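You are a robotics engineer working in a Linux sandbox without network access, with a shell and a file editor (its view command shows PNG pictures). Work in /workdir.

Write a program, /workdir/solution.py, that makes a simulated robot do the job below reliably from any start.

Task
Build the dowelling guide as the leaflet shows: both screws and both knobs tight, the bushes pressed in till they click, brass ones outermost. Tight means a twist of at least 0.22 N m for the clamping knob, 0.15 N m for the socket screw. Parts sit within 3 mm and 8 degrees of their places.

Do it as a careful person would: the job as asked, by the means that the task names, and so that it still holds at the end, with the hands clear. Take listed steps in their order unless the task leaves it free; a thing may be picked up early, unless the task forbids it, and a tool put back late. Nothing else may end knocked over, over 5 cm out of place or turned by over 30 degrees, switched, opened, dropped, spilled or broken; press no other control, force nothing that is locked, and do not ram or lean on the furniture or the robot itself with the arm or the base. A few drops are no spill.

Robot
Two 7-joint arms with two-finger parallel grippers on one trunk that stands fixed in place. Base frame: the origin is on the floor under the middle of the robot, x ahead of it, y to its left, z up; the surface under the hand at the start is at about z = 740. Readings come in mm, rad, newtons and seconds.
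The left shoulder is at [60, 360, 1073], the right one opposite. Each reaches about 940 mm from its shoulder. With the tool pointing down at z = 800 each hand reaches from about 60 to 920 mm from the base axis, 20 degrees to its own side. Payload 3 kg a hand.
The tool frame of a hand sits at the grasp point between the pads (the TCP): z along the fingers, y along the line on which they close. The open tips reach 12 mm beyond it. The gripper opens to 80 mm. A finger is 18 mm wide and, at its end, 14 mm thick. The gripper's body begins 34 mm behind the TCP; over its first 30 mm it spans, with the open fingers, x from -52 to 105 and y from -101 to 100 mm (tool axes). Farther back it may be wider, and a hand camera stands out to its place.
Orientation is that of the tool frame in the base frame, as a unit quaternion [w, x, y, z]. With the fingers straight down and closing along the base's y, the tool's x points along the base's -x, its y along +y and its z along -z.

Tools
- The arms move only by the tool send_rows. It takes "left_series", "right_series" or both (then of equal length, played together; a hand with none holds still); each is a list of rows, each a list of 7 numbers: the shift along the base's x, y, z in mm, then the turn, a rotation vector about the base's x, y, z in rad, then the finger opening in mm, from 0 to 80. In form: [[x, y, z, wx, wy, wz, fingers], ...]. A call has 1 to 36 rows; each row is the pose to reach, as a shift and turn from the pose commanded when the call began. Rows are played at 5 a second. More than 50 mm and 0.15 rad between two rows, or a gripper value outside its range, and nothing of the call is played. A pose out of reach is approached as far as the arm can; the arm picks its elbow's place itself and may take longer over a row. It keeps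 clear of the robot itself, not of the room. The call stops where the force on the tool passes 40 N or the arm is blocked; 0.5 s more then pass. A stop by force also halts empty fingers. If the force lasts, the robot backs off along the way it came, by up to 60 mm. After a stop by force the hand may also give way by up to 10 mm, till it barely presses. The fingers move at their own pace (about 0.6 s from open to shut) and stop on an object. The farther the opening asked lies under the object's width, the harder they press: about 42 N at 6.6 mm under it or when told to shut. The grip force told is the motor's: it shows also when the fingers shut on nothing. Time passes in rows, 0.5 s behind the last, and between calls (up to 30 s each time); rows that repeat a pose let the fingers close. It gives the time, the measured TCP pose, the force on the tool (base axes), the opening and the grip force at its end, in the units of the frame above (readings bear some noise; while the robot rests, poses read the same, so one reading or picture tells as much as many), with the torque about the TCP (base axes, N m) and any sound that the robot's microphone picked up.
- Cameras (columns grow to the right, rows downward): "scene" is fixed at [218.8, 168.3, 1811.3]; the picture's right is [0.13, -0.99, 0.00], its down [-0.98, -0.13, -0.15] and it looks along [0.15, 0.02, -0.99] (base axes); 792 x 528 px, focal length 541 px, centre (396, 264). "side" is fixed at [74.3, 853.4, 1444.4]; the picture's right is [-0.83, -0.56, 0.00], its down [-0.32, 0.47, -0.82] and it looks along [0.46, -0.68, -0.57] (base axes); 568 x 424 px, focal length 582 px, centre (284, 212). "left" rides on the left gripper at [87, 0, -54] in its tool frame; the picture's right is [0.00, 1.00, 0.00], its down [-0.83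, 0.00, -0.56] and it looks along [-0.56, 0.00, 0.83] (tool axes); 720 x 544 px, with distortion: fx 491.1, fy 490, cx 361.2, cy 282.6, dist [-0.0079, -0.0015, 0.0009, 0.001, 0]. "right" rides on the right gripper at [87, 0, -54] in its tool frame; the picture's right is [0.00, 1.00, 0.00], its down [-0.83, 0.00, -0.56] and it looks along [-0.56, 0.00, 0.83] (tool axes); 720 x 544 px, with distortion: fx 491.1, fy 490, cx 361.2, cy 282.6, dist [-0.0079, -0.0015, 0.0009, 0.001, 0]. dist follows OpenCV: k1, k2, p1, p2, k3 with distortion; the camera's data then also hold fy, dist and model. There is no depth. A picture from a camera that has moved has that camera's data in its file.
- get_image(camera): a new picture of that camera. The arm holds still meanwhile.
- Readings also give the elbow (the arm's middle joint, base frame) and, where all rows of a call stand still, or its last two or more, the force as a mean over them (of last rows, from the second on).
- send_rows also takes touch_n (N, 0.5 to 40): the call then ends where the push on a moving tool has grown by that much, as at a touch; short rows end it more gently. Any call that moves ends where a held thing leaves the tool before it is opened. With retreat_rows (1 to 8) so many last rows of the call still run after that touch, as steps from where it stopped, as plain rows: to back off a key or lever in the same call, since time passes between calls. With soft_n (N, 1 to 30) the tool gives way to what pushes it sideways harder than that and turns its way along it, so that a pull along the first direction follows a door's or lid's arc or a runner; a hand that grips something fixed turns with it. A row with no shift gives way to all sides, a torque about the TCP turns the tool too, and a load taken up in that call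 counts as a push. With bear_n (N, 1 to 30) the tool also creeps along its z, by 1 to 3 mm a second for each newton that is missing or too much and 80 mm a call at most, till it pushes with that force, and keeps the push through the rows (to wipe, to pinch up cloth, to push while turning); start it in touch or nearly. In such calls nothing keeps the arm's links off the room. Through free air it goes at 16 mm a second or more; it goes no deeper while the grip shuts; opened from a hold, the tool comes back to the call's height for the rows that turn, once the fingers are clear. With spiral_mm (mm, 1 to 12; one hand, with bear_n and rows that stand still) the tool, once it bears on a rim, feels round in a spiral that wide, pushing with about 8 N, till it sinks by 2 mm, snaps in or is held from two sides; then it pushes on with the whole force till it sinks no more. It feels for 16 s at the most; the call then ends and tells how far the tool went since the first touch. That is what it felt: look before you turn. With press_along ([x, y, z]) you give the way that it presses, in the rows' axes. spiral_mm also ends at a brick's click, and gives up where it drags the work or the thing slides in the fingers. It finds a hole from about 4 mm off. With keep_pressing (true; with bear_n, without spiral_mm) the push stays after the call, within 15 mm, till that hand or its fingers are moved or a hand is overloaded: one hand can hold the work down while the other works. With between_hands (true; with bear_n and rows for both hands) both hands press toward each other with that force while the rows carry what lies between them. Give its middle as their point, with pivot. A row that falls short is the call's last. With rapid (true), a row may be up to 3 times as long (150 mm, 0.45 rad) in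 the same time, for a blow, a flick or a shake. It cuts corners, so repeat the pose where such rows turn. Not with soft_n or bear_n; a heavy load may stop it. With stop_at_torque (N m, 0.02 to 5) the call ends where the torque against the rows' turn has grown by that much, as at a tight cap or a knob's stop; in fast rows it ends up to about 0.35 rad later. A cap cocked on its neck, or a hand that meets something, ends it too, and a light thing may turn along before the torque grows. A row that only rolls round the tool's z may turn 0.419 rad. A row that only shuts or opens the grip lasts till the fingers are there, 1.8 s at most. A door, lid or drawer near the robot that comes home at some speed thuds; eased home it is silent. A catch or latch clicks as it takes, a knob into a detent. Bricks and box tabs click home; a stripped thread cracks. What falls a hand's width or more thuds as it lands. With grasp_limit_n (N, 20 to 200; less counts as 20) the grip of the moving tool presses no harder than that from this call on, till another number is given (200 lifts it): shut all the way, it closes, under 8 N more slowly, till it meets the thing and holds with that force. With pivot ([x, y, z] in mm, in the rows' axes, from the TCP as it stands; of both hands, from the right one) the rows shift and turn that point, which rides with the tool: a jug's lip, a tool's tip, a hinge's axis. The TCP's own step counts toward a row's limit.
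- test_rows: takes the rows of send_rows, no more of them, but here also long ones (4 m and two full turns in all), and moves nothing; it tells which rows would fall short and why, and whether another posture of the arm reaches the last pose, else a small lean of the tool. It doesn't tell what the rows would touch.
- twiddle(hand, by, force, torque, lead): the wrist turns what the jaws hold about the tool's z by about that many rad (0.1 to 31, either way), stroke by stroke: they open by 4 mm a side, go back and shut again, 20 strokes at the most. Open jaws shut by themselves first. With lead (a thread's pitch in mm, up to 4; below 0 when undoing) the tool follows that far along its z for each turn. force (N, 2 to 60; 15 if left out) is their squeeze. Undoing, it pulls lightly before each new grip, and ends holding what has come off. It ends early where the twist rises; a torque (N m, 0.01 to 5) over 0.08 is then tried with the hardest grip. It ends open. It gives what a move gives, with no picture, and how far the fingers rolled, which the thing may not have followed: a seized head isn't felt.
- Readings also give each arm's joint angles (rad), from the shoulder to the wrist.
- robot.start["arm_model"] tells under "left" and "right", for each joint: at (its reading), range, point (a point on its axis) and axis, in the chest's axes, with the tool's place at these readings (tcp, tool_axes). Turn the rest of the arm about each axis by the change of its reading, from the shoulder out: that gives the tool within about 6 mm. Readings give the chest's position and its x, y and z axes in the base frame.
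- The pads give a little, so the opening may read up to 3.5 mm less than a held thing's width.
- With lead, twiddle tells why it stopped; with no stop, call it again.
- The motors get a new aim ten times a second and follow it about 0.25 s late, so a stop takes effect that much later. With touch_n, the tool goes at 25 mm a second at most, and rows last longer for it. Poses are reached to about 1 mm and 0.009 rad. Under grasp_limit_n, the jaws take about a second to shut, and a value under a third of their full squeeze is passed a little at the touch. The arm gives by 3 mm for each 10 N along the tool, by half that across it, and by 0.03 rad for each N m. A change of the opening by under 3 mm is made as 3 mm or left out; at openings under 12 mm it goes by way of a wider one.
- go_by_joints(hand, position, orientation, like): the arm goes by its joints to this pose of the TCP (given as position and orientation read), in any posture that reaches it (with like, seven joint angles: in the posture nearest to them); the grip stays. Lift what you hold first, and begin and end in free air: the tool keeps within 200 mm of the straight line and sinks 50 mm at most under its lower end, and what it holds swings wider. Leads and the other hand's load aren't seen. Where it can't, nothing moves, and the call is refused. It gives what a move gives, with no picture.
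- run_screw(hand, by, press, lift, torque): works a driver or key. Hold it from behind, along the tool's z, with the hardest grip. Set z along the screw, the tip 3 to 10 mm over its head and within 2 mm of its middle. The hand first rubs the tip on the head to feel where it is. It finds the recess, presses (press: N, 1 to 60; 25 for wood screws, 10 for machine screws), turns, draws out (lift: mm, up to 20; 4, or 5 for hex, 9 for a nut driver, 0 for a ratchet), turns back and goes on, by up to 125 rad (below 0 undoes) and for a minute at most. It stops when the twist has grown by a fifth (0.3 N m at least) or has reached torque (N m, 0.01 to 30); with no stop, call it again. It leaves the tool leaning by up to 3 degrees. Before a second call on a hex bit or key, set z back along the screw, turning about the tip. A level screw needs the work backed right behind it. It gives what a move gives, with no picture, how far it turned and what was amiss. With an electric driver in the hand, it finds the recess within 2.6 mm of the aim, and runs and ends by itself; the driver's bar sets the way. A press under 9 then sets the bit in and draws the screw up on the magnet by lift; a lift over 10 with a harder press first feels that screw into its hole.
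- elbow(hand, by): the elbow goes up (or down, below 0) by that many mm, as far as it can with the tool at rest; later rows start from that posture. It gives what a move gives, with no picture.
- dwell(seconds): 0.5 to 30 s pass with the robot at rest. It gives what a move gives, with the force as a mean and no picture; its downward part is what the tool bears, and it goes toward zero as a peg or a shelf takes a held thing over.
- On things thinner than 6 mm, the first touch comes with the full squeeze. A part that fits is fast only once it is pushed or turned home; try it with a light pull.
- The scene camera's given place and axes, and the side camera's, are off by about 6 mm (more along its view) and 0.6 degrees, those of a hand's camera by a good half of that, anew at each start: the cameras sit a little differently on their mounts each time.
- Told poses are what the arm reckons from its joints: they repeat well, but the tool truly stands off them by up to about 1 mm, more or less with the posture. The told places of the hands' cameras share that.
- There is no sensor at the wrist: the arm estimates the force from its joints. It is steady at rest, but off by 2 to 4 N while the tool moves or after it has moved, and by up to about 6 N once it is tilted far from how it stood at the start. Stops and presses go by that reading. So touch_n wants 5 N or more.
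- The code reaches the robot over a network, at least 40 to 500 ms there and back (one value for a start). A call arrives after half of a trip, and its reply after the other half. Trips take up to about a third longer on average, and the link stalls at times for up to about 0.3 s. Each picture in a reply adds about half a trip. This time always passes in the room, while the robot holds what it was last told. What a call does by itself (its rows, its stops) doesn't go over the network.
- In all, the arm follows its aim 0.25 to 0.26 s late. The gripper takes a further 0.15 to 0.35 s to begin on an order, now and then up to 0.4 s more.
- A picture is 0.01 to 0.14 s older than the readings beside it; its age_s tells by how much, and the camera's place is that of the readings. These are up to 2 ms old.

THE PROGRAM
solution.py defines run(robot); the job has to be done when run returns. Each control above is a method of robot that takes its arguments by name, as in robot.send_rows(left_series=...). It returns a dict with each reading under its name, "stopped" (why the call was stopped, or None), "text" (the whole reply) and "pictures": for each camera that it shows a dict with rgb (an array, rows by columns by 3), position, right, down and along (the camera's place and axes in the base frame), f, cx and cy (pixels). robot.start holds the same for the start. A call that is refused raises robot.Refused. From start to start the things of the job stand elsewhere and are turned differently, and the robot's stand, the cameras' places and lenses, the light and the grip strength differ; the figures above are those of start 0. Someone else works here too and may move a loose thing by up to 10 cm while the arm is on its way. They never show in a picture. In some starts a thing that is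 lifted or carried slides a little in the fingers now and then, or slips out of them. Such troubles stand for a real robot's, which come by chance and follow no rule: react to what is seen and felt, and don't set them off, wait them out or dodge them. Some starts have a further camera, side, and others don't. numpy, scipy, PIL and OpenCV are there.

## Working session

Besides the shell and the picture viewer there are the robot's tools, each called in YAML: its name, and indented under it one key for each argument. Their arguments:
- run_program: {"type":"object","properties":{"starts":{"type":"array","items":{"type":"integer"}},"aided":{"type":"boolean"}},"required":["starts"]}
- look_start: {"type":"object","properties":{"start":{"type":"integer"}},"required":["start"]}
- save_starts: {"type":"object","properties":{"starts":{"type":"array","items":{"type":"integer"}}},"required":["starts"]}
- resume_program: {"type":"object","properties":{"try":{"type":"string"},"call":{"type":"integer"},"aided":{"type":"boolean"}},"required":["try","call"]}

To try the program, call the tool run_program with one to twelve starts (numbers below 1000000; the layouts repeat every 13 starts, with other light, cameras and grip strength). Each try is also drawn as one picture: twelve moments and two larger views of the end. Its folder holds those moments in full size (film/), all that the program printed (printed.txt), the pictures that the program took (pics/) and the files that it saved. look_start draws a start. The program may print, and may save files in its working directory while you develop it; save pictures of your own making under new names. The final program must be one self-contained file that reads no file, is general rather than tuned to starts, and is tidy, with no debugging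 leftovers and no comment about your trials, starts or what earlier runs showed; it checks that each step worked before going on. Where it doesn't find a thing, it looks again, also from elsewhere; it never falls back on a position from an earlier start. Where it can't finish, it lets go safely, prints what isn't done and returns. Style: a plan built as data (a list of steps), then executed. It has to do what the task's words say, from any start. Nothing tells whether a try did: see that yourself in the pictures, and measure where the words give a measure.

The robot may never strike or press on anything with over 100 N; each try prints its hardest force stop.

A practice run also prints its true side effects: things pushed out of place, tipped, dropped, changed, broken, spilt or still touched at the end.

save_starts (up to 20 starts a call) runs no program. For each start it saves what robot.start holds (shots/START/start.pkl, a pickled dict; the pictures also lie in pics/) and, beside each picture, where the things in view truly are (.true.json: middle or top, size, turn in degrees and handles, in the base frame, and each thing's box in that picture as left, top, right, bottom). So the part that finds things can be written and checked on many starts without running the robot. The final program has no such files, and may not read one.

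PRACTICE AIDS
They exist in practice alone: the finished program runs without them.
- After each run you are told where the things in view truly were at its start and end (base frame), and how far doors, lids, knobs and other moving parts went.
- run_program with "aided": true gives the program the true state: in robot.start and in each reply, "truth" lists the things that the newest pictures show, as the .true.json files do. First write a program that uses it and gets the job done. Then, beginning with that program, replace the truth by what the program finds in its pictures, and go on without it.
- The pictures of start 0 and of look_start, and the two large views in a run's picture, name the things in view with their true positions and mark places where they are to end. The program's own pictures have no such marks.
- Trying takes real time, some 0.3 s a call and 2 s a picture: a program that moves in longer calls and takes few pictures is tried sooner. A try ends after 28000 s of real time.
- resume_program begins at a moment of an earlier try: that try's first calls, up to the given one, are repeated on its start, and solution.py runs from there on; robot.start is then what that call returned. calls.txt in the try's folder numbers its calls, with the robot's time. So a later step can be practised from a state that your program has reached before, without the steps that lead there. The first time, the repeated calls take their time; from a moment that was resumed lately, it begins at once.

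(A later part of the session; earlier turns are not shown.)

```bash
                *[(goal, 12)] * bool(ends[1].p[2] > goal.p[2]))

    def park(self):
        for hand in sorted(self.hands, key=lambda hand: -hand.pose.p[2]):
            self.travel(hand, hand.home, alone=False)

    # ------------------------------------------------------------ looking

    def find_plate(self, views):
        """The rough pose of the blue plate, from views that all show it."""
        points = np.pad(Relief.ground_plan(2), ((0, 0), (0, 0), (0, 1)), constant_values=TABLE + 22)
        share = np.mean([view.sees(points) * BLUE.match(view.tints(points)) for view in views], axis=0) ** 2
        for clarity, cell, yaw in peaks(share, 1, 40, 208, 1):
            if clarity > 0.15:
                return Pose(points[cell] - 10 * Z, turn(Z, yaw))
        return None

    def calibrate(self):
        """Work out, from views of the blue plate, how each camera sits and how the two arms' readings differ."""
        for hand in self.hands:
            hand.opening = 20.0
        for x, y in ((0, 0), (0, 130), (0, -130), (90, 0), (-60, 0)):
            self.together(*(Pose((390 + x, y + 200 * hand.side, 1100), turn(Z, -35 * hand.side) @ turn(Y, 5) @ DOWN)
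                            for hand in self.hands))
            firsts = [hand.look() for hand in self.hands]
            if rough := self.find_plate(firsts):
                break
        else:
            raise Trouble("the blue plate is not to be seen")
        plates, slack = [], (20, 20, 0.1, 0.01, 0.01, 5)
        for hand, first in zip(self.hands, firsts):
            views = []
            for ahead, aside, distance, yaw, lean in ((0, 0, 230, 50, 5), (20, 0, 250, 0, 30), (-20, 130, 320, -20, 22),
                                                      (40, 0, 240, -90, 0), (40, 0, 250, -140, 25)):
                pose = viewpoint(rough.p + (ahead, aside * hand.side, 10), distance, yaw * hand.side, lean)
                self.together(*(pose if one is hand else one.home for one in self.hands))
                views.append(hand.look())
            plate = self.find_plate(views) or rough
            plate = fit(PLATE.shape, plate, views, slack, (28, 20, 14, 10, 6, 4, 3, 2), calibrate=True)
            first.remount(views[0].mount)
            plate = fit(PLATE.shape, plate, views + [first], slack, (8, 6, 4, 3, 2, 2, 2), calibrate=True)
            if min(agreement(PLATE.shape, plate, [view]) for view in views) < 0.5:
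                raise Trouble(f"the {hand.name} camera's views of the plate do not agree")
            border = plate(lattice((-45, -35, 35), np.arange(-100, 101, 10), [0]).reshape(-1, 3))
            hand.mount = first.mount
            hand.white = hand.white + np.median(np.vstack([view.tints(border[view.sees(border)]) for view in views]), axis=0)
            plates.append(plate.p)
        for hand, place in zip(self.hands, plates):
            hand.bias = hand.bias + np.mean(plates, axis=0) - place
        self.centre = np.mean(plates, axis=0) + 58 * X

    def survey(self):
        """Look over the whole work place and find all that is not seated. Each time it is from elsewhere."""
        wanted = [kind for kind in KINDS if self.world.loose(kind) or len(self.world.all(kind)) < kind.count]
        for _ in range(3):
            slant, shift = ((0, 0), (35, 25), (-35, -25), (-15, 40))[self.surveys % 4]
            self.surveys += 1
            pairs = []
            for hand in self.hands[::-1]:
                for ahead, aside in ((10 + 110 * hand.side, 0), (120, 190), (-100, 190))[::1]:
                    pose = viewpoint(self.centre + (ahead + shift, aside * hand.side, 0), 350, slant, 14 if ahead > 0 else 22)
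                    pairs.append([])
                    for step in (-25, 25):
                        goal = pose.shifted(step * turn(Z, slant + 30) @ Y)
                        hand.opening = 20.0
                        self.together(*(goal if one is hand else one.home for one in self.hands))
                        pairs[-1].append(hand.look())
            missing = Survey(self.world, pairs).run(wanted)
            for board in self.world.all(BOARD):
                self.centre = board.pose.p + 12 * Z
            if not missing:
                return
        raise Trouble("not to be found: " + ", ".join(kind.name for kind in missing))

    def refit(self, thing, views):
        """Correct a thing's pose from new views. Tells whether they show it."""
        flat = min(thing.pose.tilt, 180 - thing.pose.tilt) < 0.5 or thing.seated
        slack = (3, 3, 0.01, 0.01, 0.01, 5) if flat else (1.5, 1.5, 0.2, 1, 1, 3)
        others, best = self.world.beside(thing), (0, None)
        for reaches in ((10, 6, 4, 3, 2), (30, 22, 15, 10, 6, 4, 3, 2)):
            if best[0] < SURE:
                pose = fit(thing.shape, thing.pose, views, slack, reaches, others)
                best = max(best, (merit(thing.kind, pose, views, others), pose), key=lambda found: found[0])
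        if best[0] > LIKELY:
            self.world.update(thing, best[1])
        return best[0] > LIKELY

    def refit_load(self, hand, view):
        """Correct where the load sits in the fingers."""
        thing, best = hand.load, (0, None)
        for slide in (0, 4, -3, 8):
            if best[0] < SURE:
                pose = fit(thing.shape, thing.pose.shifted(-slide * Z), [view], (0.25, 0.2, 1, 0.3, 2, 0.3),
                           (14, 10, 6, 4, 3, 3), axes=hand.pose.R)
                best = max(best, (merit(thing.kind, pose, [view], ()), pose), key=lambda found: found[0])
        if best[0] < 0.7 * LIKELY:
            raise Trouble(f"the {thing.kind.name} does not sit in the fingers as it should")
        thing.pose, hand.grasp = best[1], hand.pose.inv() @ best[1]

    def close_views(self, place):
        """Three views of a place from different sides."""
        hand = min(self.hands, key=lambda hand: np.linalg.norm(place - hand.shoulder) - 200 * bool(self.other(hand).load))
        relief, views = self.relief(), []
        for off in (100, 0, -100):
            poses = (viewpoint(place, distance, hand.mid_yaw(place) + off + more, 4)
                     for distance in (190, 230, 280, 340) for more in (0, 25, -25))
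            pose = next((pose for pose in poses if has_room(relief, pose.R, pose.p, 0, 80, 10) and hand.effort(pose) < np.inf), None)
            if pose:
                self.travel(hand, pose, None if hand.load else 30)
                views.append(hand.look())
        return views

    def inspect(self, thing):
        """Work out a thing's pose anew from close views. Tells whether it is still about where it was."""
        kind, world = thing.kind, self.world
        place = thing.pose(104 * Z) if kind is KEY else thing.middle
        views, others = self.close_views(place), world.beside(thing)
        ground = world.relief(thing, *(other for other in others if other.kind.grips and not other.seated))
        pose = settle(kind, thing.pose, views, ground, others)
        best = merit(kind, pose, views, others), pose
        for tilts in (kind.tilts, kind.all_tilts):
            if best[0] < SURE + 0.1:
                best = max(best, search(kind, place, thing.pose.yaw, tilts, views, ground, others), key=lambda found: found[0])
        if best[0] > LIKELY:
            world.update(thing, best[1])
        return best[0] > LIKELY

    # ------------------------------------------------------------ taking

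    def plan_pick(self, thing, seat):
        """The best grip on a thing: one that puts it in place, or lets the other hand take over, or sets it aside."""
        relief, goals, kind = self.relief(thing), seat.goals(self.world, -1.2), thing.kind
        takes = cache(lambda hand: straight_takes(relief, self.other(hand), kind, goals))

        def off_axis(R):
            return min(angle(R[:, 2], -Z), angle(R[:, 2], Z) if kind.flips else 180)

        routes = ((0, lambda R: off_axis(R) <= seat.lean, lambda hand, held, width: putting(relief, hand, goals, held, width, seat.lean).cost),
                  (30, lambda R: angle(R[:, 2], -Z) > 72 or kind.flips, lambda hand, held, width: passing(hand, held, width, takes(hand)).cost),
                  (70, lambda R: True, lambda hand, held, width: 0.1 * off_axis(held.R)))
        best = Move(200)
        for toll, wanted, onward in routes:
            if toll < best.cost:
                move = picking(relief, self.hands, thing, wanted, onward, self.shunned, best.cost - toll)
                best = replace(move, cost=move.cost + toll) if move.tool else best
        return best

    def close_on(self, hand, thing, move):
        """Shut the fingers, which stand about at the move's pose, and check what they find."""
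        hand.fingers(0)
        if not move.width - 4.5 < hand.width < move.width + 1.5:
            found = hand.width
            hand.fingers(move.opening)
            raise Trouble(f"the fingers shut to {found:.1f} mm on the {thing.kind.name}")
        off = hand.pose.inv()(move.tool.p) * (1, 0, 1)
        hand.load, hand.grasp, hand.load_width = thing, Pose(off) @ move.held.inv(), hand.width

    def pick(self, seat):
        """Take one of the loose things that go to the seat. Tells the hand that holds it."""
        place, inspected = seat.pose(self.world).p, []
        for _ in range(5):
            things = sorted(self.world.loose(seat.kind), key=lambda thing: np.linalg.norm(thing.middle - place))
            thing, move = next(((thing, move) for thing in things if (move := self.plan_pick(thing, seat)).tool), (things[0], Move()))
            if thing not in inspected and (thing.pose.tilt > 0.5 or not move.tool or self.shunned):
                inspected.append(thing)
                if not self.inspect(thing):
                    raise Trouble(f"the {seat.kind.name} is no longer where it was")
                continue
            if not move.tool:
                raise Trouble(f"the {seat.kind.name} lies where the fingers cannot get at it")
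            hand, was = move.hand, thing.pose
            self.travel(hand, backed(move.tool, 42), move.opening)
            if not self.refit(thing, [hand.look()]):
                raise Trouble(f"the {seat.kind.name} is no longer where it was")
            move.tool = thing.pose @ was.inv() @ move.tool
            if np.linalg.norm(thing.middle - was(thing.shape.middle)) < 3:
                break
        else:
            raise Trouble(f"the {seat.kind.name} does not keep still")
        self.shunned.append(move.tool.R[:, 1])
        hand.go((backed(move.tool, 30), 8))
        if hand.feel(move.tool):
            if np.linalg.norm(hand.pose.p - move.tool.p) > 3:
                raise Trouble(f"the fingers met something on their way to the {seat.kind.name}")
            hand.play([hand.pose.shifted(0.6 * Z)])
        self.close_on(hand, thing, move)
        hand.go((hand.pose.shifted(24 * Z), 6), (hand.pose.shifted(50 * Z), 13))
        self.refit_load(hand, hand.look())
        self.shunned.pop()
        return hand

    def hand_over(self, giver, take):
        """Pass the giver's load to the other hand."""
        thing, taker = giver.load, take.hand
        self.travel(giver, take.tool @ take.held.inv() @ giver.grasp.inv())
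        self.refit_load(giver, giver.look())
        take.tool = thing.pose @ take.held
        self.travel(taker, backed(take.tool, 150), take.opening, alone=False)
        try:
            taker.go((backed(take.tool, 70), 25), (backed(take.tool, 28), 10))
            if taker.feel(take.tool) and np.linalg.norm(taker.pose.p - take.tool.p) > 2.5:
                raise Trouble(f"the hands met in passing the {thing.kind.name}")
            self.close_on(taker, thing, take)
        except Trouble:
            taker.go((backed(taker.pose, 150), 15))
            raise
        giver.load = None
        giver.fingers(giver.width + 13)
        giver.go((backed(giver.pose, 30), 10), (backed(giver.pose, 150), 30))
        self.travel(giver, giver.home, alone=False)
        self.refit_load(taker, taker.look())

    def plan_put(self, hand, seat):
        return putting(self.relief(), hand, seat.goals(self.world, 1), hand.grasp.inv(), round(hand.load_width + 1), seat.lean + 7)

    def fetch(self, seat):
        """Get a part into a hand such that it can be put at the seat. Tells that hand."""
        for _ in range(6):
            hand = next((hand for hand in self.hands if hand.load), None) or self.pick(seat)
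            if self.plan_put(hand, seat).tool:
                return hand
            takes = straight_takes(self.relief(), self.other(hand), seat.kind, seat.goals(self.world, -1.2))
            take = passing(hand, hand.grasp.inv(), round(hand.load_width + 1), takes)
            if take.tool:
                self.hand_over(hand, take)
            else:
                self.set_aside(hand)
        raise Trouble(f"no grip on the {seat.kind.name} will put it in place")

    # ------------------------------------------------------------ putting

    def let_go(self, hand, opening):
        hand.load = None
        hand.fingers(opening)
        hand.go((hand.pose.shifted(15 * Z), 8), (hand.pose.shifted(45 * Z), 15))

    def set_aside(self, hand):
        """Lay the load down, in a way that it will stay, where the board has the most room."""
        thing, relief, board = hand.load, self.relief(), self.world.the(BOARD).pose
        kind, level = thing.kind, board.p[2] + 12
        room = cv2.distanceTransform((np.abs(relief.at(Relief.ground_plan()) - level) < 1).astype(np.uint8), cv2.DIST_L2, 3)
        places = board(lattice(np.arange(-140, 101, 15), np.arange(-210, 211, 15), [12]).reshape(-1, 3))
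        places = sorted(places, key=lambda p: 0.03 * np.linalg.norm(p - thing.middle) - min(room[Relief.cells(p)], 55))
        straight = DOWN @ hand.grasp.R
        rests = [tilt for tilt in kind.tilts + (180,) * kind.flips if abs(tilt - Pose(R=straight).tilt) < 48] or [Pose(R=straight).tilt]
        rest = swing(straight[:, 2], turn(Z, heading(straight[:, 2])) @ turn(Y, rests[0]) @ Z) @ straight
        for place in places[:150]:
            poses = [Pose(place - R @ kind.shape.middle, R) for R in (turn(Z, yaw) @ rest for yaw in range(0, 360, 15))]
            poses = [pose.shifted((level + 1 - pose(kind.shape.sample)[:, 2].min()) * Z) for pose in poses]
            poses = [pose for pose in poses if relief.gap(pose(kind.shape.sample), 10) > 0]
            move = putting(relief, hand, [pose.shifted(2 * Z) for pose in poses], hand.grasp.inv(), round(hand.load_width + 1), 48)
            if move.tool:
                self.travel(hand, move.tool.shifted(20 * Z))
                hand.feel(move.tool.shifted(-8 * Z))
                return self.let_go(hand, move.opening)
        raise Trouble(f"there is no room to lay the {kind.name} down")

    def aim_at(self, hand, seat, clearance):
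        """Bring the load over the seat, by sight, to that height above its entry. Tells the move that seats it."""
        world, move = self.world, self.plan_put(hand, seat)
        if not move.tool:
            raise Trouble(f"the {seat.kind.name} has shifted in the fingers")
        self.travel(hand, move.tool.shifted(max(CRUISE - seat.pose(world).p[2], seat.entry + 25) * Z))
        for look in range(4):
            view, before = hand.look(), move.tool
            self.refit_load(hand, view)
            for kind in dict.fromkeys((STAND if seat.anchor is STAND else BASE, seat.anchor)):
                if not self.refit(world.the(kind), [view]):
                    raise Trouble(f"the {kind.name} is no longer where it was")
            move.tool = nearest_turn(seat.goals(world), hand.load.pose) @ hand.grasp.inv()
            over = move.tool.shifted((seat.entry + clearance) * Z)
            hand.go(*[(Pose((*over.p[:2], hand.pose.p[2]), over.R), 10)] * (look == 0), (over, 10))
            if look and np.linalg.norm(move.tool.p - before.p) < 1.5:
                break
        return move

    def lower(self, hand, seat):
        """Let the load down into the seat, feeling round where it catches. Tells the opening that frees it."""
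        for _ in range(3):
            move = self.aim_at(hand, seat, 5)
            level, spirals = move.tool.p[2], 0
            hand.feel(move.tool.shifted(-(0 if seat.drop else 2) * Z))
            while hand.pose.p[2] > level + seat.play and spirals < 2:
                before, spirals = hand.pose.p[2], spirals + 1
                hand.play([hand.pose] * 3, bear_n=10, spiral_mm=3, press_along=[0, 0, -1])
                if hand.pose.p[2] > level + seat.play:
                    hand.feel(Pose((*hand.pose.p[:2], level - 1), hand.pose.R), force=12)
                if hand.pose.p[2] > before - 1:
                    break
            if hand.pose.p[2] <= level + seat.play:
                return move.opening
            hand.go((Pose((*hand.pose.p[:2], level + seat.entry + 12), hand.pose.R), 5))
        raise Trouble(f"the {seat.kind.name} does not go in")
EOF
cat > src/k_steps.py <<'EOF'


# ---------------------------------------------------------------- the steps of the job

def misfit(thing, seat, world):
    """How far a thing is from sitting in the seat, as a share of what is allowed."""
    goal = nearest_turn([pose.shifted(-seat.drop * Z) for pose in seat.goals(world)], thing.pose)
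    off = thing.middle - goal(thing.shape.middle)
    turned = abs(wrap(thing.pose.yaw - goal.yaw)) if seat.kind in (BAR, PLATE, SPACER) else 0
    tipped = np.radians(angle(thing.pose.axis, goal.axis)) * thing.shape.radius
    return max(np.hypot(*off[:2]) / 1.8, abs(off[2]) / seat.play, tipped / (3.5 if seat.kind is KEY else 1.8), turned / 5)


def occupant(cell, seat):
    """The thing that is in the seat, or nearest to it."""
    place = seat.pose(cell.world)(seat.kind.shape.middle)
    return min(cell.world.all(seat.kind), key=lambda thing: np.linalg.norm(thing.middle - place))


def confirm(cell, hand, thing, seat):
    """See that a thing just let go sits in the seat."""
    world, view = cell.world, hand.look()
    cell.refit(world.the(STAND if seat.anchor is STAND else BASE), [view])
    thing.pose = nearest_turn([pose.shifted(-seat.drop * Z) for pose in seat.goals(world)], thing.pose)
    if not (cell.refit(thing, [view]) and misfit(thing, seat, world) < 0.75):
        if not (cell.inspect(thing) and misfit(thing, seat, world) < 1):
            raise Trouble(f"the {seat.kind.name} does not sit in its place")
    if seat.kind is not KEY:
        thing.seated = True
        if thing.pose.tilt > 90:
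            thing.pose = thing.pose @ Pose(2 * thing.shape.middle, turn(Y, 180))
        middle = seat.pose(world)(thing.shape.middle)
        thing.pose = Pose((*thing.middle[:2], middle[2] - thing.shape.middle[2]), turn(Z, thing.pose.yaw))


def mount(cell, seat):
    """Fetch a part and set it in its seat."""
    hand = cell.fetch(seat)
    thing = hand.load
    cell.let_go(hand, cell.lower(hand, seat))
    confirm(cell, hand, thing, seat)


def drive(cell, seat):
    """Run a screw down with the hex key till it is tight."""
    screw = occupant(cell, seat)
    for _ in range(5):
        head = cell.world.the(BAR).pose.inv()(screw.pose(32 * Z))
        socket = Seat(KEY, BAR, (*seat.place[:2], head[2]), 0, lean=3)
        hand = cell.fetch(socket)
        cell.aim_at(hand, socket, 6)
        reply = hand.call("run_screw", hand=hand.name, by=45, press=10, lift=5, torque=SCREW_TORQUE)
        hand.go((hand.pose.shifted(25 * Z), 6))
        view = hand.look()
        cell.refit(cell.world.the(BASE), [view])
        cell.refit(cell.world.the(BAR), [view])
        foot = seat.pose(cell.world)
        screw.pose = fit(SCREW.shape, foot.shifted(-3 * Z), [view], (0.02, 0.02, 5, 0.01, 0.01, 0.01), (12, 8, 5, 3, 2),
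                         cell.world.beside(screw))
        if "twist has grown" in reply["text"] and screw.pose.p[2] < foot.p[2] - 4.5:
            return
    raise Trouble("the screw does not go tight")


def put_key_back(cell):
    mount(cell, cell.key_seat)


def tighten(cell, seat):
    """Spin a knob down its stud, stroke by stroke, then turn it tight while pressing the base to the board."""
    knob = occupant(cell, seat)
    hand = min(cell.hands, key=lambda hand: np.linalg.norm(knob.middle - hand.shoulder))
    cell.travel(hand, Pose(knob.pose.p + 65 * Z, upright(hand.mid_yaw(knob.middle) + 118)), 50)
    view = hand.look()
    if not (cell.refit(cell.world.the(BASE), [view]) and cell.refit(knob, [view])):
        raise Trouble("the knob is no longer where it was")
    first = hand.mid_yaw(knob.middle) + 118
    first += wrap(knob.pose.yaw - first, 60)
    place = np.r_[seat.pose(cell.world).p[:2], knob.pose.p[2] + 25.5]
    hand.go((Pose(place + 28 * Z, upright(first)), 8))
    if hand.feel(Pose(place, upright(first))):
        raise Trouble("the fingers met something on their way to the knob")

    def roll(start, end, sink, count, **options):
        return hand.play([Pose(place - sink * t * Z, upright(start + t * (end - start)))
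                          for t in np.minimum(np.arange(1, count + 2) / count, 1)], **options)

    def grip():
        hand.fingers(0)
        if not 34 < hand.width < 42:
            hand.fingers(50)
            raise Trouble("the fingers missed the knob")

    for _ in range(12):
        grip()
        stop = roll(first, first - 240, PITCH * 2 / 3, 11, stop_at_torque=0.2)
        turned = first - hand.yaw(hand.pose)
        place = place - PITCH * turned / 360 * Z
        knob.pose = Pose(knob.pose.p - PITCH * turned / 360 * Z, turn(Z, hand.yaw(hand.pose)))
        hand.fingers(50)
        if stop:
            break
        roll(first - 240, first, 0, 11)
    else:
        raise Trouble("the knob does not go down its stud")
    last = hand.yaw(hand.pose)
    if turned > 150:
        roll(last, last + 120, 0, 6)
    grip()
    hand.play([hand.pose.shifted(-3.5 * Z)] * 2)
    twists = []
    while len(twists) < 25 and not (len(twists) >= 2 and min(twists[-2:]) > KNOB_TORQUE - 0.08 and np.mean(twists[-2:]) > KNOB_TORQUE):
        hand.play([hand.pose.turned(turn(Z, -4))] * 3)
        twists.append(hand.twist)
    knob.pose = Pose(knob.pose.p, turn(Z, hand.yaw(hand.pose)))
    hand.play([hand.pose.turned(turn(Z, 1)).shifted(3 * Z)] * 2)
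    cell.let_go(hand, 50)
    view = hand.look()
    cell.refit(cell.world.the(BASE), [view])
    foot = cell.world.the(BASE).pose((*seat.place[:2], 60))
    knob.pose = fit(KNOB.shape, Pose(foot + Z, knob.pose.R), [view], (0.02, 0.02, 5, 0.01, 0.01, 10), (12, 8, 5, 3, 2))
    if len(twists) >= 25 or knob.pose.p[2] > foot[2] + 1.5:
        raise Trouble("the knob does not go tight")


def press_in(cell, seat):
    """Set a bush in its hole and press it home, first in the grip, then with the finger tips."""
    hand = cell.fetch(seat)
    bush, heard = hand.load, hand.clicks
    opening = cell.lower(hand, seat)
    if hand.clicks == heard:
        hand.play(hand.between(hand.pose, hand.pose.shifted(-16 * Z), 2), touch_n=28)
    cell.let_go(hand, opening)
    for step in (2, 5, 8):
        if hand.clicks == heard:
            top = seat.pose(cell.world)((0, 0, 20 + TIP))
            tool = putting(cell.relief(bush), hand, [Pose(top, upright(yaw)) for yaw in range(0, 360, 15)], Pose(), 0, 1).tool
            cell.travel(hand, tool.shifted(12 * Z), 0)
            hand.feel(tool.shifted(-3 * Z))
            hand.play(hand.between(hand.pose, hand.pose.shifted(-24 * Z), step))
            hand.go((tool.shifted(45 * Z), 10))
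    confirm(cell, hand, bush, replace(seat, play=1.2))
    if hand.clicks == heard:
        print(f"The {seat.kind.name} sits flush, but no click was heard.")


def look_round(cell):
    """Set up the cameras and find the things."""
    if cell.centre is None:
        cell.calibrate()
    cell.survey()
    key = cell.world.the(STAND).pose.inv() @ cell.world.the(KEY).pose
    cell.key_seat = Seat(KEY, STAND, (0, 65, 2), 20, lean=3, yaw=key.yaw)


def recover(cell):
    """Free the hands and see anew where everything is."""
    for hand in cell.hands:
        if hand.load and hand.load.kind is KEY:
            put_key_back(cell)
        elif hand.load:
            cell.set_aside(hand)
    cell.park()
    cell.survey()


# ---------------------------------------------------------------- the plan

PITCH, SCREW_TORQUE, KNOB_TORQUE = 1.25, 0.45, 0.42    # mm a turn; N m, with a margin over the 0.15 and 0.22 asked

SCREW_SEATS = [Seat(SCREW, BAR, (0, y, 0), 18) for y in (46, -46)]
KNOB_SEATS = [Seat(KNOB, BASE, (-20, y, 67.5), 4.5, play=2.5) for y in (86, -86)]

PLAN = [
    ("find the base and the parts", look_round),
    ("lay the stop bar in the recess", mount, Seat(BAR, BASE, (28, 0, 23), 3, play=1.6)),
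    *[("set a socket screw in the bar", mount, seat) for seat in SCREW_SEATS],
    *[("tighten a socket screw", drive, seat) for seat in SCREW_SEATS],
    ("put the hex key back in its stand", put_key_back),
    *[("put a spacer on its stud", mount, Seat(SPACER, BASE, (-20, y, 26), 46)) for y in (86, -86)],
    ("put the guide plate on the studs", mount, Seat(PLATE, BASE, (-20, 0, 48), 14)),
    *[("put a washer on its stud", mount, Seat(WASHER, BASE, (-20, y, 58), 11, drop=3)) for y in (86, -86)],
    *[step for seat in KNOB_SEATS for step in (("set a knob on its stud", mount, seat), ("tighten a knob", tighten, seat))],
    *[(f"press a {kind.name} in", press_in, Seat(kind, PLATE, (0, y, 0), 10, play=4))
      for kind, y in ((BRASS, 54), (STEEL, 18), (STEEL, -18), (BRASS, -54))],
    ("take the hands away", Cell.park),
]


def attempt(cell, title, action, *arguments):
    """Carry out one step, and again from a fresh look if it goes wrong. Tells whether it is done."""
    cell.shunned = []
    for again in range(5):
        try:
            if again and action is not look_round:
                recover(cell)
            action(cell, *arguments)
            return True
        except Trouble as trouble:
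            print(f"{title}: {trouble}")
    return False


def run(robot):
    cell = Cell(robot)
    for done, step in enumerate(PLAN):
        if not attempt(cell, *step):
            print("Not done: " + "; ".join(title for title, *_ in PLAN[done:]))
            return
    print("The dowelling guide is built.")
EOF
python3 - <<'EOF'
p='/workdir/src/e_kinds.py'; s=open(p).read()
s=s.replace('''    def likenesses(self):''','''    @property
    def all_tilts(self):
        return np.arange(0, 91 if self.flips else 181, 15) if self.tumbles else self.tilts

    def likenesses(self):''')
open(p,'w').write(s)
p='/workdir/src/g_find.py'; s=open(p).read()
s=s.replace("tilts = np.arange(0, 91 if kind.flips else 181, 15) if thorough and kind.tumbles else kind.tilts","tilts = kind.all_tilts if thorough else kind.tilts")
open(p,'w').write(s)
p='/workdir/src/h_hand.py'; s=open(p).read()
s=s.replace("        self.home =","        self.clicks = 0\n        self.home =")
s=s.replace("        if self.load:\n            self.load.pose","        self.clicks += any(sound in reply[\"text\"] for sound in (\"snap\", \"click\"))\n        if self.load:\n            self.load.pose")
open(p,'w').write(s)
EOF
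cat > scratch/dev.py <<'EOF'


# ---- development helpers
import pickle, time, traceback, builtins
np.set_printoptions(suppress=True, linewidth=200, precision=1)
cv2.setNumThreads(1)
_F=open('trace.txt','w')
def note(*a):
    builtins.print(*a,file=_F); _F.flush()
def print(*a):
    builtins.print(*a); note('PRINT',*a)
NAMES={'work board':'board','base':'guide base','stand':'stand','washer rest':'rest','guide plate':'blue','stop bar':'stop bar','hex key':'hex key','knob':'knob','socket screw':'socket screw','washer':'wide washer','brass bush':'brass','steel bush':'steel','spacer':'spacer'}
class Spy:
    def __init__(s, robot):
        s.r=robot; s.start=robot.start; s.Refused=robot.Refused; s.st=dict(robot.start); s.truth=robot.start.get('truth'); s.n=0; s.cell=None; s.tag=''; s.pics=open('log.pkl','wb'); s.np=0
    def __getattr__(s,name):
        f=getattr(s.r,name)
        def g(**kw):
            r=f(**kw); s.n+=1
            if r.get('truth') is not None: s.truth=r['truth']
            if name=='get_image':
                pic=dict(r['pictures'][kw['camera']]); pic['png']=cv2.imencode('.jpg',pic.pop('rgb'),[1,97,cv2.IMWRITE_JPEG_SAMPLING_FACTOR,cv2.IMWRITE_JPEG_SAMPLING_FACTOR_444])[1]
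                h=s.cell.hands[kw['camera']=='right']
                fr=[x.name for x in traceback.extract_stack()[-3:-2]]
                pickle.dump(dict(n=s.n,tag=fr[0],cam=kw['camera'],pic=pic,truth=r.get('truth'),cal=(h.mount,h.bias,h.white),world=dump(s.cell),st={k:v for k,v in s.st.items() if k not in('pictures','text','truth','arm_model')}),s.pics); s.pics.flush()
                note(f'   #{s.n} pic {s.np} {kw["camera"]} {fr[0]}'); s.np+=1
                return r
            extra=[l[:150] for l in r['text'].split('\n') if not l.startswith(('t:','left_','right_','chest','stops so far','left joints','right joints'))]
            s.st.update(r)
            hs=[kw['hand']] if 'hand' in kw else [h for h in('left','right') if h+'_series' in kw] or ['left','right']
            o={k:(round(v,2) if isinstance(v,float) else v) for k,v in kw.items() if not k.endswith('_series') and k!='hand'}
            for h in hs[:1]:
                note(f"   #{s.n} {r['t']} {name[:4]} {h[0]} {len(kw.get(h+'_series',[]))} {o or ''} p{r[h+'_position']} F{r[h+'_force']} T{r[h+'_torque'][2]} w{r[h+'_grip_width']}",extra or '')
            return r
        return g
    def err(s,th):
        c=[t for t in s.truth or [] if NAMES[th.kind.name] in t['name']]
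        if not c: return ''
        t=min(c,key=lambda t:np.linalg.norm(t['centre']-th.middle)); return f"err{th.middle-t['centre']} yaw {t['yaw']} tilt {t['tilt']}"
def dump(cell):
    return [(t.kind.name,t.pose.p,t.pose.R,t.seated,[h.name for h in cell.hands if h.load is t]) for t in cell.world.things]
def say(th): return f"{th.kind.name} {th.middle} yaw {th.pose.yaw:.1f} tilt {th.pose.tilt:.1f} {SPY.err(th)}"
_merit=merit; MERITS=[]
def merit(*a):
    m=_merit(*a); MERITS.append(round(float(m),2)); return m
def _wrap(name,tell):
    f=getattr(Cell,name)
    def g(self,*a,**k):
        t=time.process_time(); n=len(MERITS); pre=a[0].middle if a and isinstance(a[0],Thing) else None
        try: r=f(self,*a,**k)
        except Trouble: note(name,'RAISED',MERITS[n:][-6:]); raise
        note(name,tell(self,r,*a),'' if pre is None else f'moved {a[0].middle-pre}',MERITS[n:][-6:] or '',f'cpu {time.process_time()-t:.1f}'); return r
    setattr(Cell,name,g)
def _mv(m): return f"cost {m.cost:.1f} {m.hand.name} p{m.tool.p} lean {180-m.tool.tilt:.0f} yaw {m.hand.yaw(m.tool):.0f} held{m.held.p} psi {180-m.held.tilt:.0f} w {m.width} o {m.opening}" if m.tool else 'NONE'
_wrap('refit',lambda c,r,th,*a:f'{r} {say(th)}')
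_wrap('inspect',lambda c,r,th:f'{r} {say(th)}')
_wrap('refit_load',lambda c,r,h,v:f'{say(h.load)} grasp {h.grasp(h.load.shape.middle)} rot {angle(h.grasp.axis,-Z):.1f}')
_wrap('plan_pick',lambda c,r,*a:_mv(r))
_wrap('plan_put',lambda c,r,*a:_mv(r))
_wrap('hand_over',lambda c,r,g,t:_mv(t))
_wrap('set_aside',lambda c,r,*a:'')
_wrap('calibrate',lambda c,r:[(h.mount[:3],np.degrees(h.mount[3:]),h.bias,h.white.round(2).tolist()) for h in c.hands])
_wrap('survey',lambda c,r:'\n      '.join(['']+[say(t) for t in c.world.things]))
def save_state(cell,done):
    pickle.dump(dict(done=done,n=SPY.n,world=dump(cell),clutter=cell.world.clutter[::1].astype(np.float16),centre=cell.centre,surveys=cell.surveys,key=getattr(cell,'key_seat',None) and cell.key_seat.yaw,
        hands=[(h.mount,h.bias,h.white,h.opening,h.load_width,None if h.load is None else (h.grasp.p,h.grasp.R)) for h in cell.hands]),open(f'state{done}.pkl','wb'))
def load_state(cell,path):
    S=pickle.load(open(path,'rb')); KN={k.name:k for k in KINDS}
    cell.world.clutter=S['clutter'].astype(np.float32); cell.centre=S['centre']; cell.surveys=S['surveys']; cell.key_seat=Seat(KEY,STAND,(0,65,2),20,lean=3,yaw=S['key'])
    for h,(h.mount,h.bias,h.white,h.opening,h.load_width,g) in zip(cell.hands,S['hands']): h.grasp=g and Pose(*g)
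    for n,p,R,seated,held in S['world']:
        cell.world.things.append(Thing(KN[n],Pose(p,R),seated))
        for h in cell.hands:
            if h.name in held: h.load=cell.world.things[-1]
    SPY.n=S['n']; return S['done']
RESUME=None; UNTIL=99
_attempt=attempt; _run=run
def run(robot):
    global SPY,attempt
    T0=time.time(); SPY=Spy(robot); first=0
    if RESUME:
        SPY.start=dict(robot.start); SPY.start.update(robot.dwell(seconds=0.5)); SPY.start.setdefault('arm_model',{'left':{'point':[[60,360,0]]},'right':{'point':[[60,-360,0]]}}); SPY.st.update(SPY.start)
    init=Cell.__init__
    def init2(self,r):
        nonlocal first
        init(self,r); SPY.cell=self
        if RESUME: first=load_state(self,RESUME); SPY.n+=1
    Cell.__init__=init2; count=[0]
    def attempt(cell,title,*a):
        k=count[0]; count[0]+=1
        if k<first or k>=UNTIL: return True
        note(f'STEP {k} {title} call {SPY.n} t {SPY.st["t"]} real {time.time()-T0:.0f}')
        if k: save_state(cell,k)
        r=_attempt(cell,title,*a)
        if k+1==UNTIL: save_state(cell,k+1)
        return r
    try: _run(SPY)
    except Exception: print(traceback.format_exc()[-1500:])
    builtins.print(f'calls {SPY.n} sim {SPY.st["t"]} real {time.time()-T0:.0f} cpu {time.process_time():.0f}')
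EOF
cat > scratch/mk.sh <<'EOF'
#!/bin/bash
# usage: mk.sh ['python line']   (development build)
cd /workdir; cat src/*.py scratch/dev.py > solution.py; echo -e "$1" >> solution.py; python3 -m py_compile solution.py
EOF
scratch/mk.sh 'UNTIL=2'; python3 -c "import pyflakes" 2>&1; wc -l solution.py
```

```text
Traceback (most recent call last):
  File "<string>", line 1, in <module>
    import pyflakes
ModuleNotFoundError: No module named 'pyflakes'
1813 solution.py
```

run_program:
  starts: [0]
  aided: true

```text
start 0: the program ran to its end; ended at 194 s after 98 calls; force stops 0; side effects: none; picture: runs/019_start0/film.png
truly, at the start (base frame, mm): dowelling guide base middle [481.0, 115.0, 788.0], turned -90.0 degrees; aluminium stop bar middle [576.0, 126.0, 761.0], turned -86.0 degrees; blue guide plate middle [382.0, 115.0, 757.0], turned -90.0 degrees; spacer block middle [345.0, 270.0, 763.0], turned -128.0 degrees; wide washer middle [492.0, 300.0, 767.0], turned -90.0 degrees; spacer block middle [620.0, -22.0, 754.0], turned 90.0 degrees; wide washer middle [548.0, 300.0, 767.0], turned -90.0 degrees; clamping knob middle [423.0, 313.0, 765.0], turned 9.0 degrees; socket screw middle [627.0, 123.0, 746.0], turned 168.0 degrees; clamping knob middle [286.0, 197.0, 765.0], turned -164.0 degrees; socket screw middle [332.0, -100.0, 757.0], turned -105.0 degrees; brass bush middle [265.0, 75.0, 753.0], turned -3.0 degrees; steel bush middle [263.0, -12.0, 753.0], turned 12.0 degrees; steel bush middle [530.0, 249.0, 762.0], turned 71.0 degrees; brass bush middle [324.0, -6.0, 762.0], turned -56.0 degrees; t-handle hex key middle [582.0, -75.0, 810.0], turned -90.0 degrees
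truly, at the end (base frame, mm): dowelling guide base middle [481.0, 115.0, 788.0], turned -90.0 degrees; aluminium stop bar middle [509.0, 115.0, 784.0], turned 90.0 degrees; blue guide plate middle [382.0, 115.0, 757.0], turned -90.0 degrees; spacer block middle [345.0, 270.0, 763.0], turned -128.0 degrees; wide washer middle [492.0, 300.0, 767.0], turned -90.0 degrees; spacer block middle [620.0, -22.0, 754.0], turned 90.0 degrees; wide washer middle [548.0, 300.0, 767.0], turned -90.0 degrees; clamping knob middle [423.0, 313.0, 765.0], turned 9.0 degrees; socket screw middle [627.0, 123.0, 746.0], turned 168.0 degrees; clamping knob middle [286.0, 197.0, 765.0], turned -164.0 degrees; socket screw middle [332.0, -100.0, 757.0], turned -105.0 degrees; brass bush middle [265.0, 75.0, 753.0], turned -3.0 degrees; steel bush middle [263.0, -12.0, 753.0], turned 12.0 degrees; steel bush middle [530.0, 249.0, 762.0], turned 71.0 degrees; brass bush middle [324.0, -6.0, 762.0], turned -55.0 degrees; parts board middle [440.0, 115.0, 747.0], turned -90.0 degrees
The dowelling guide is built.
calls 98 sim 193.5 real 309 cpu 73
```

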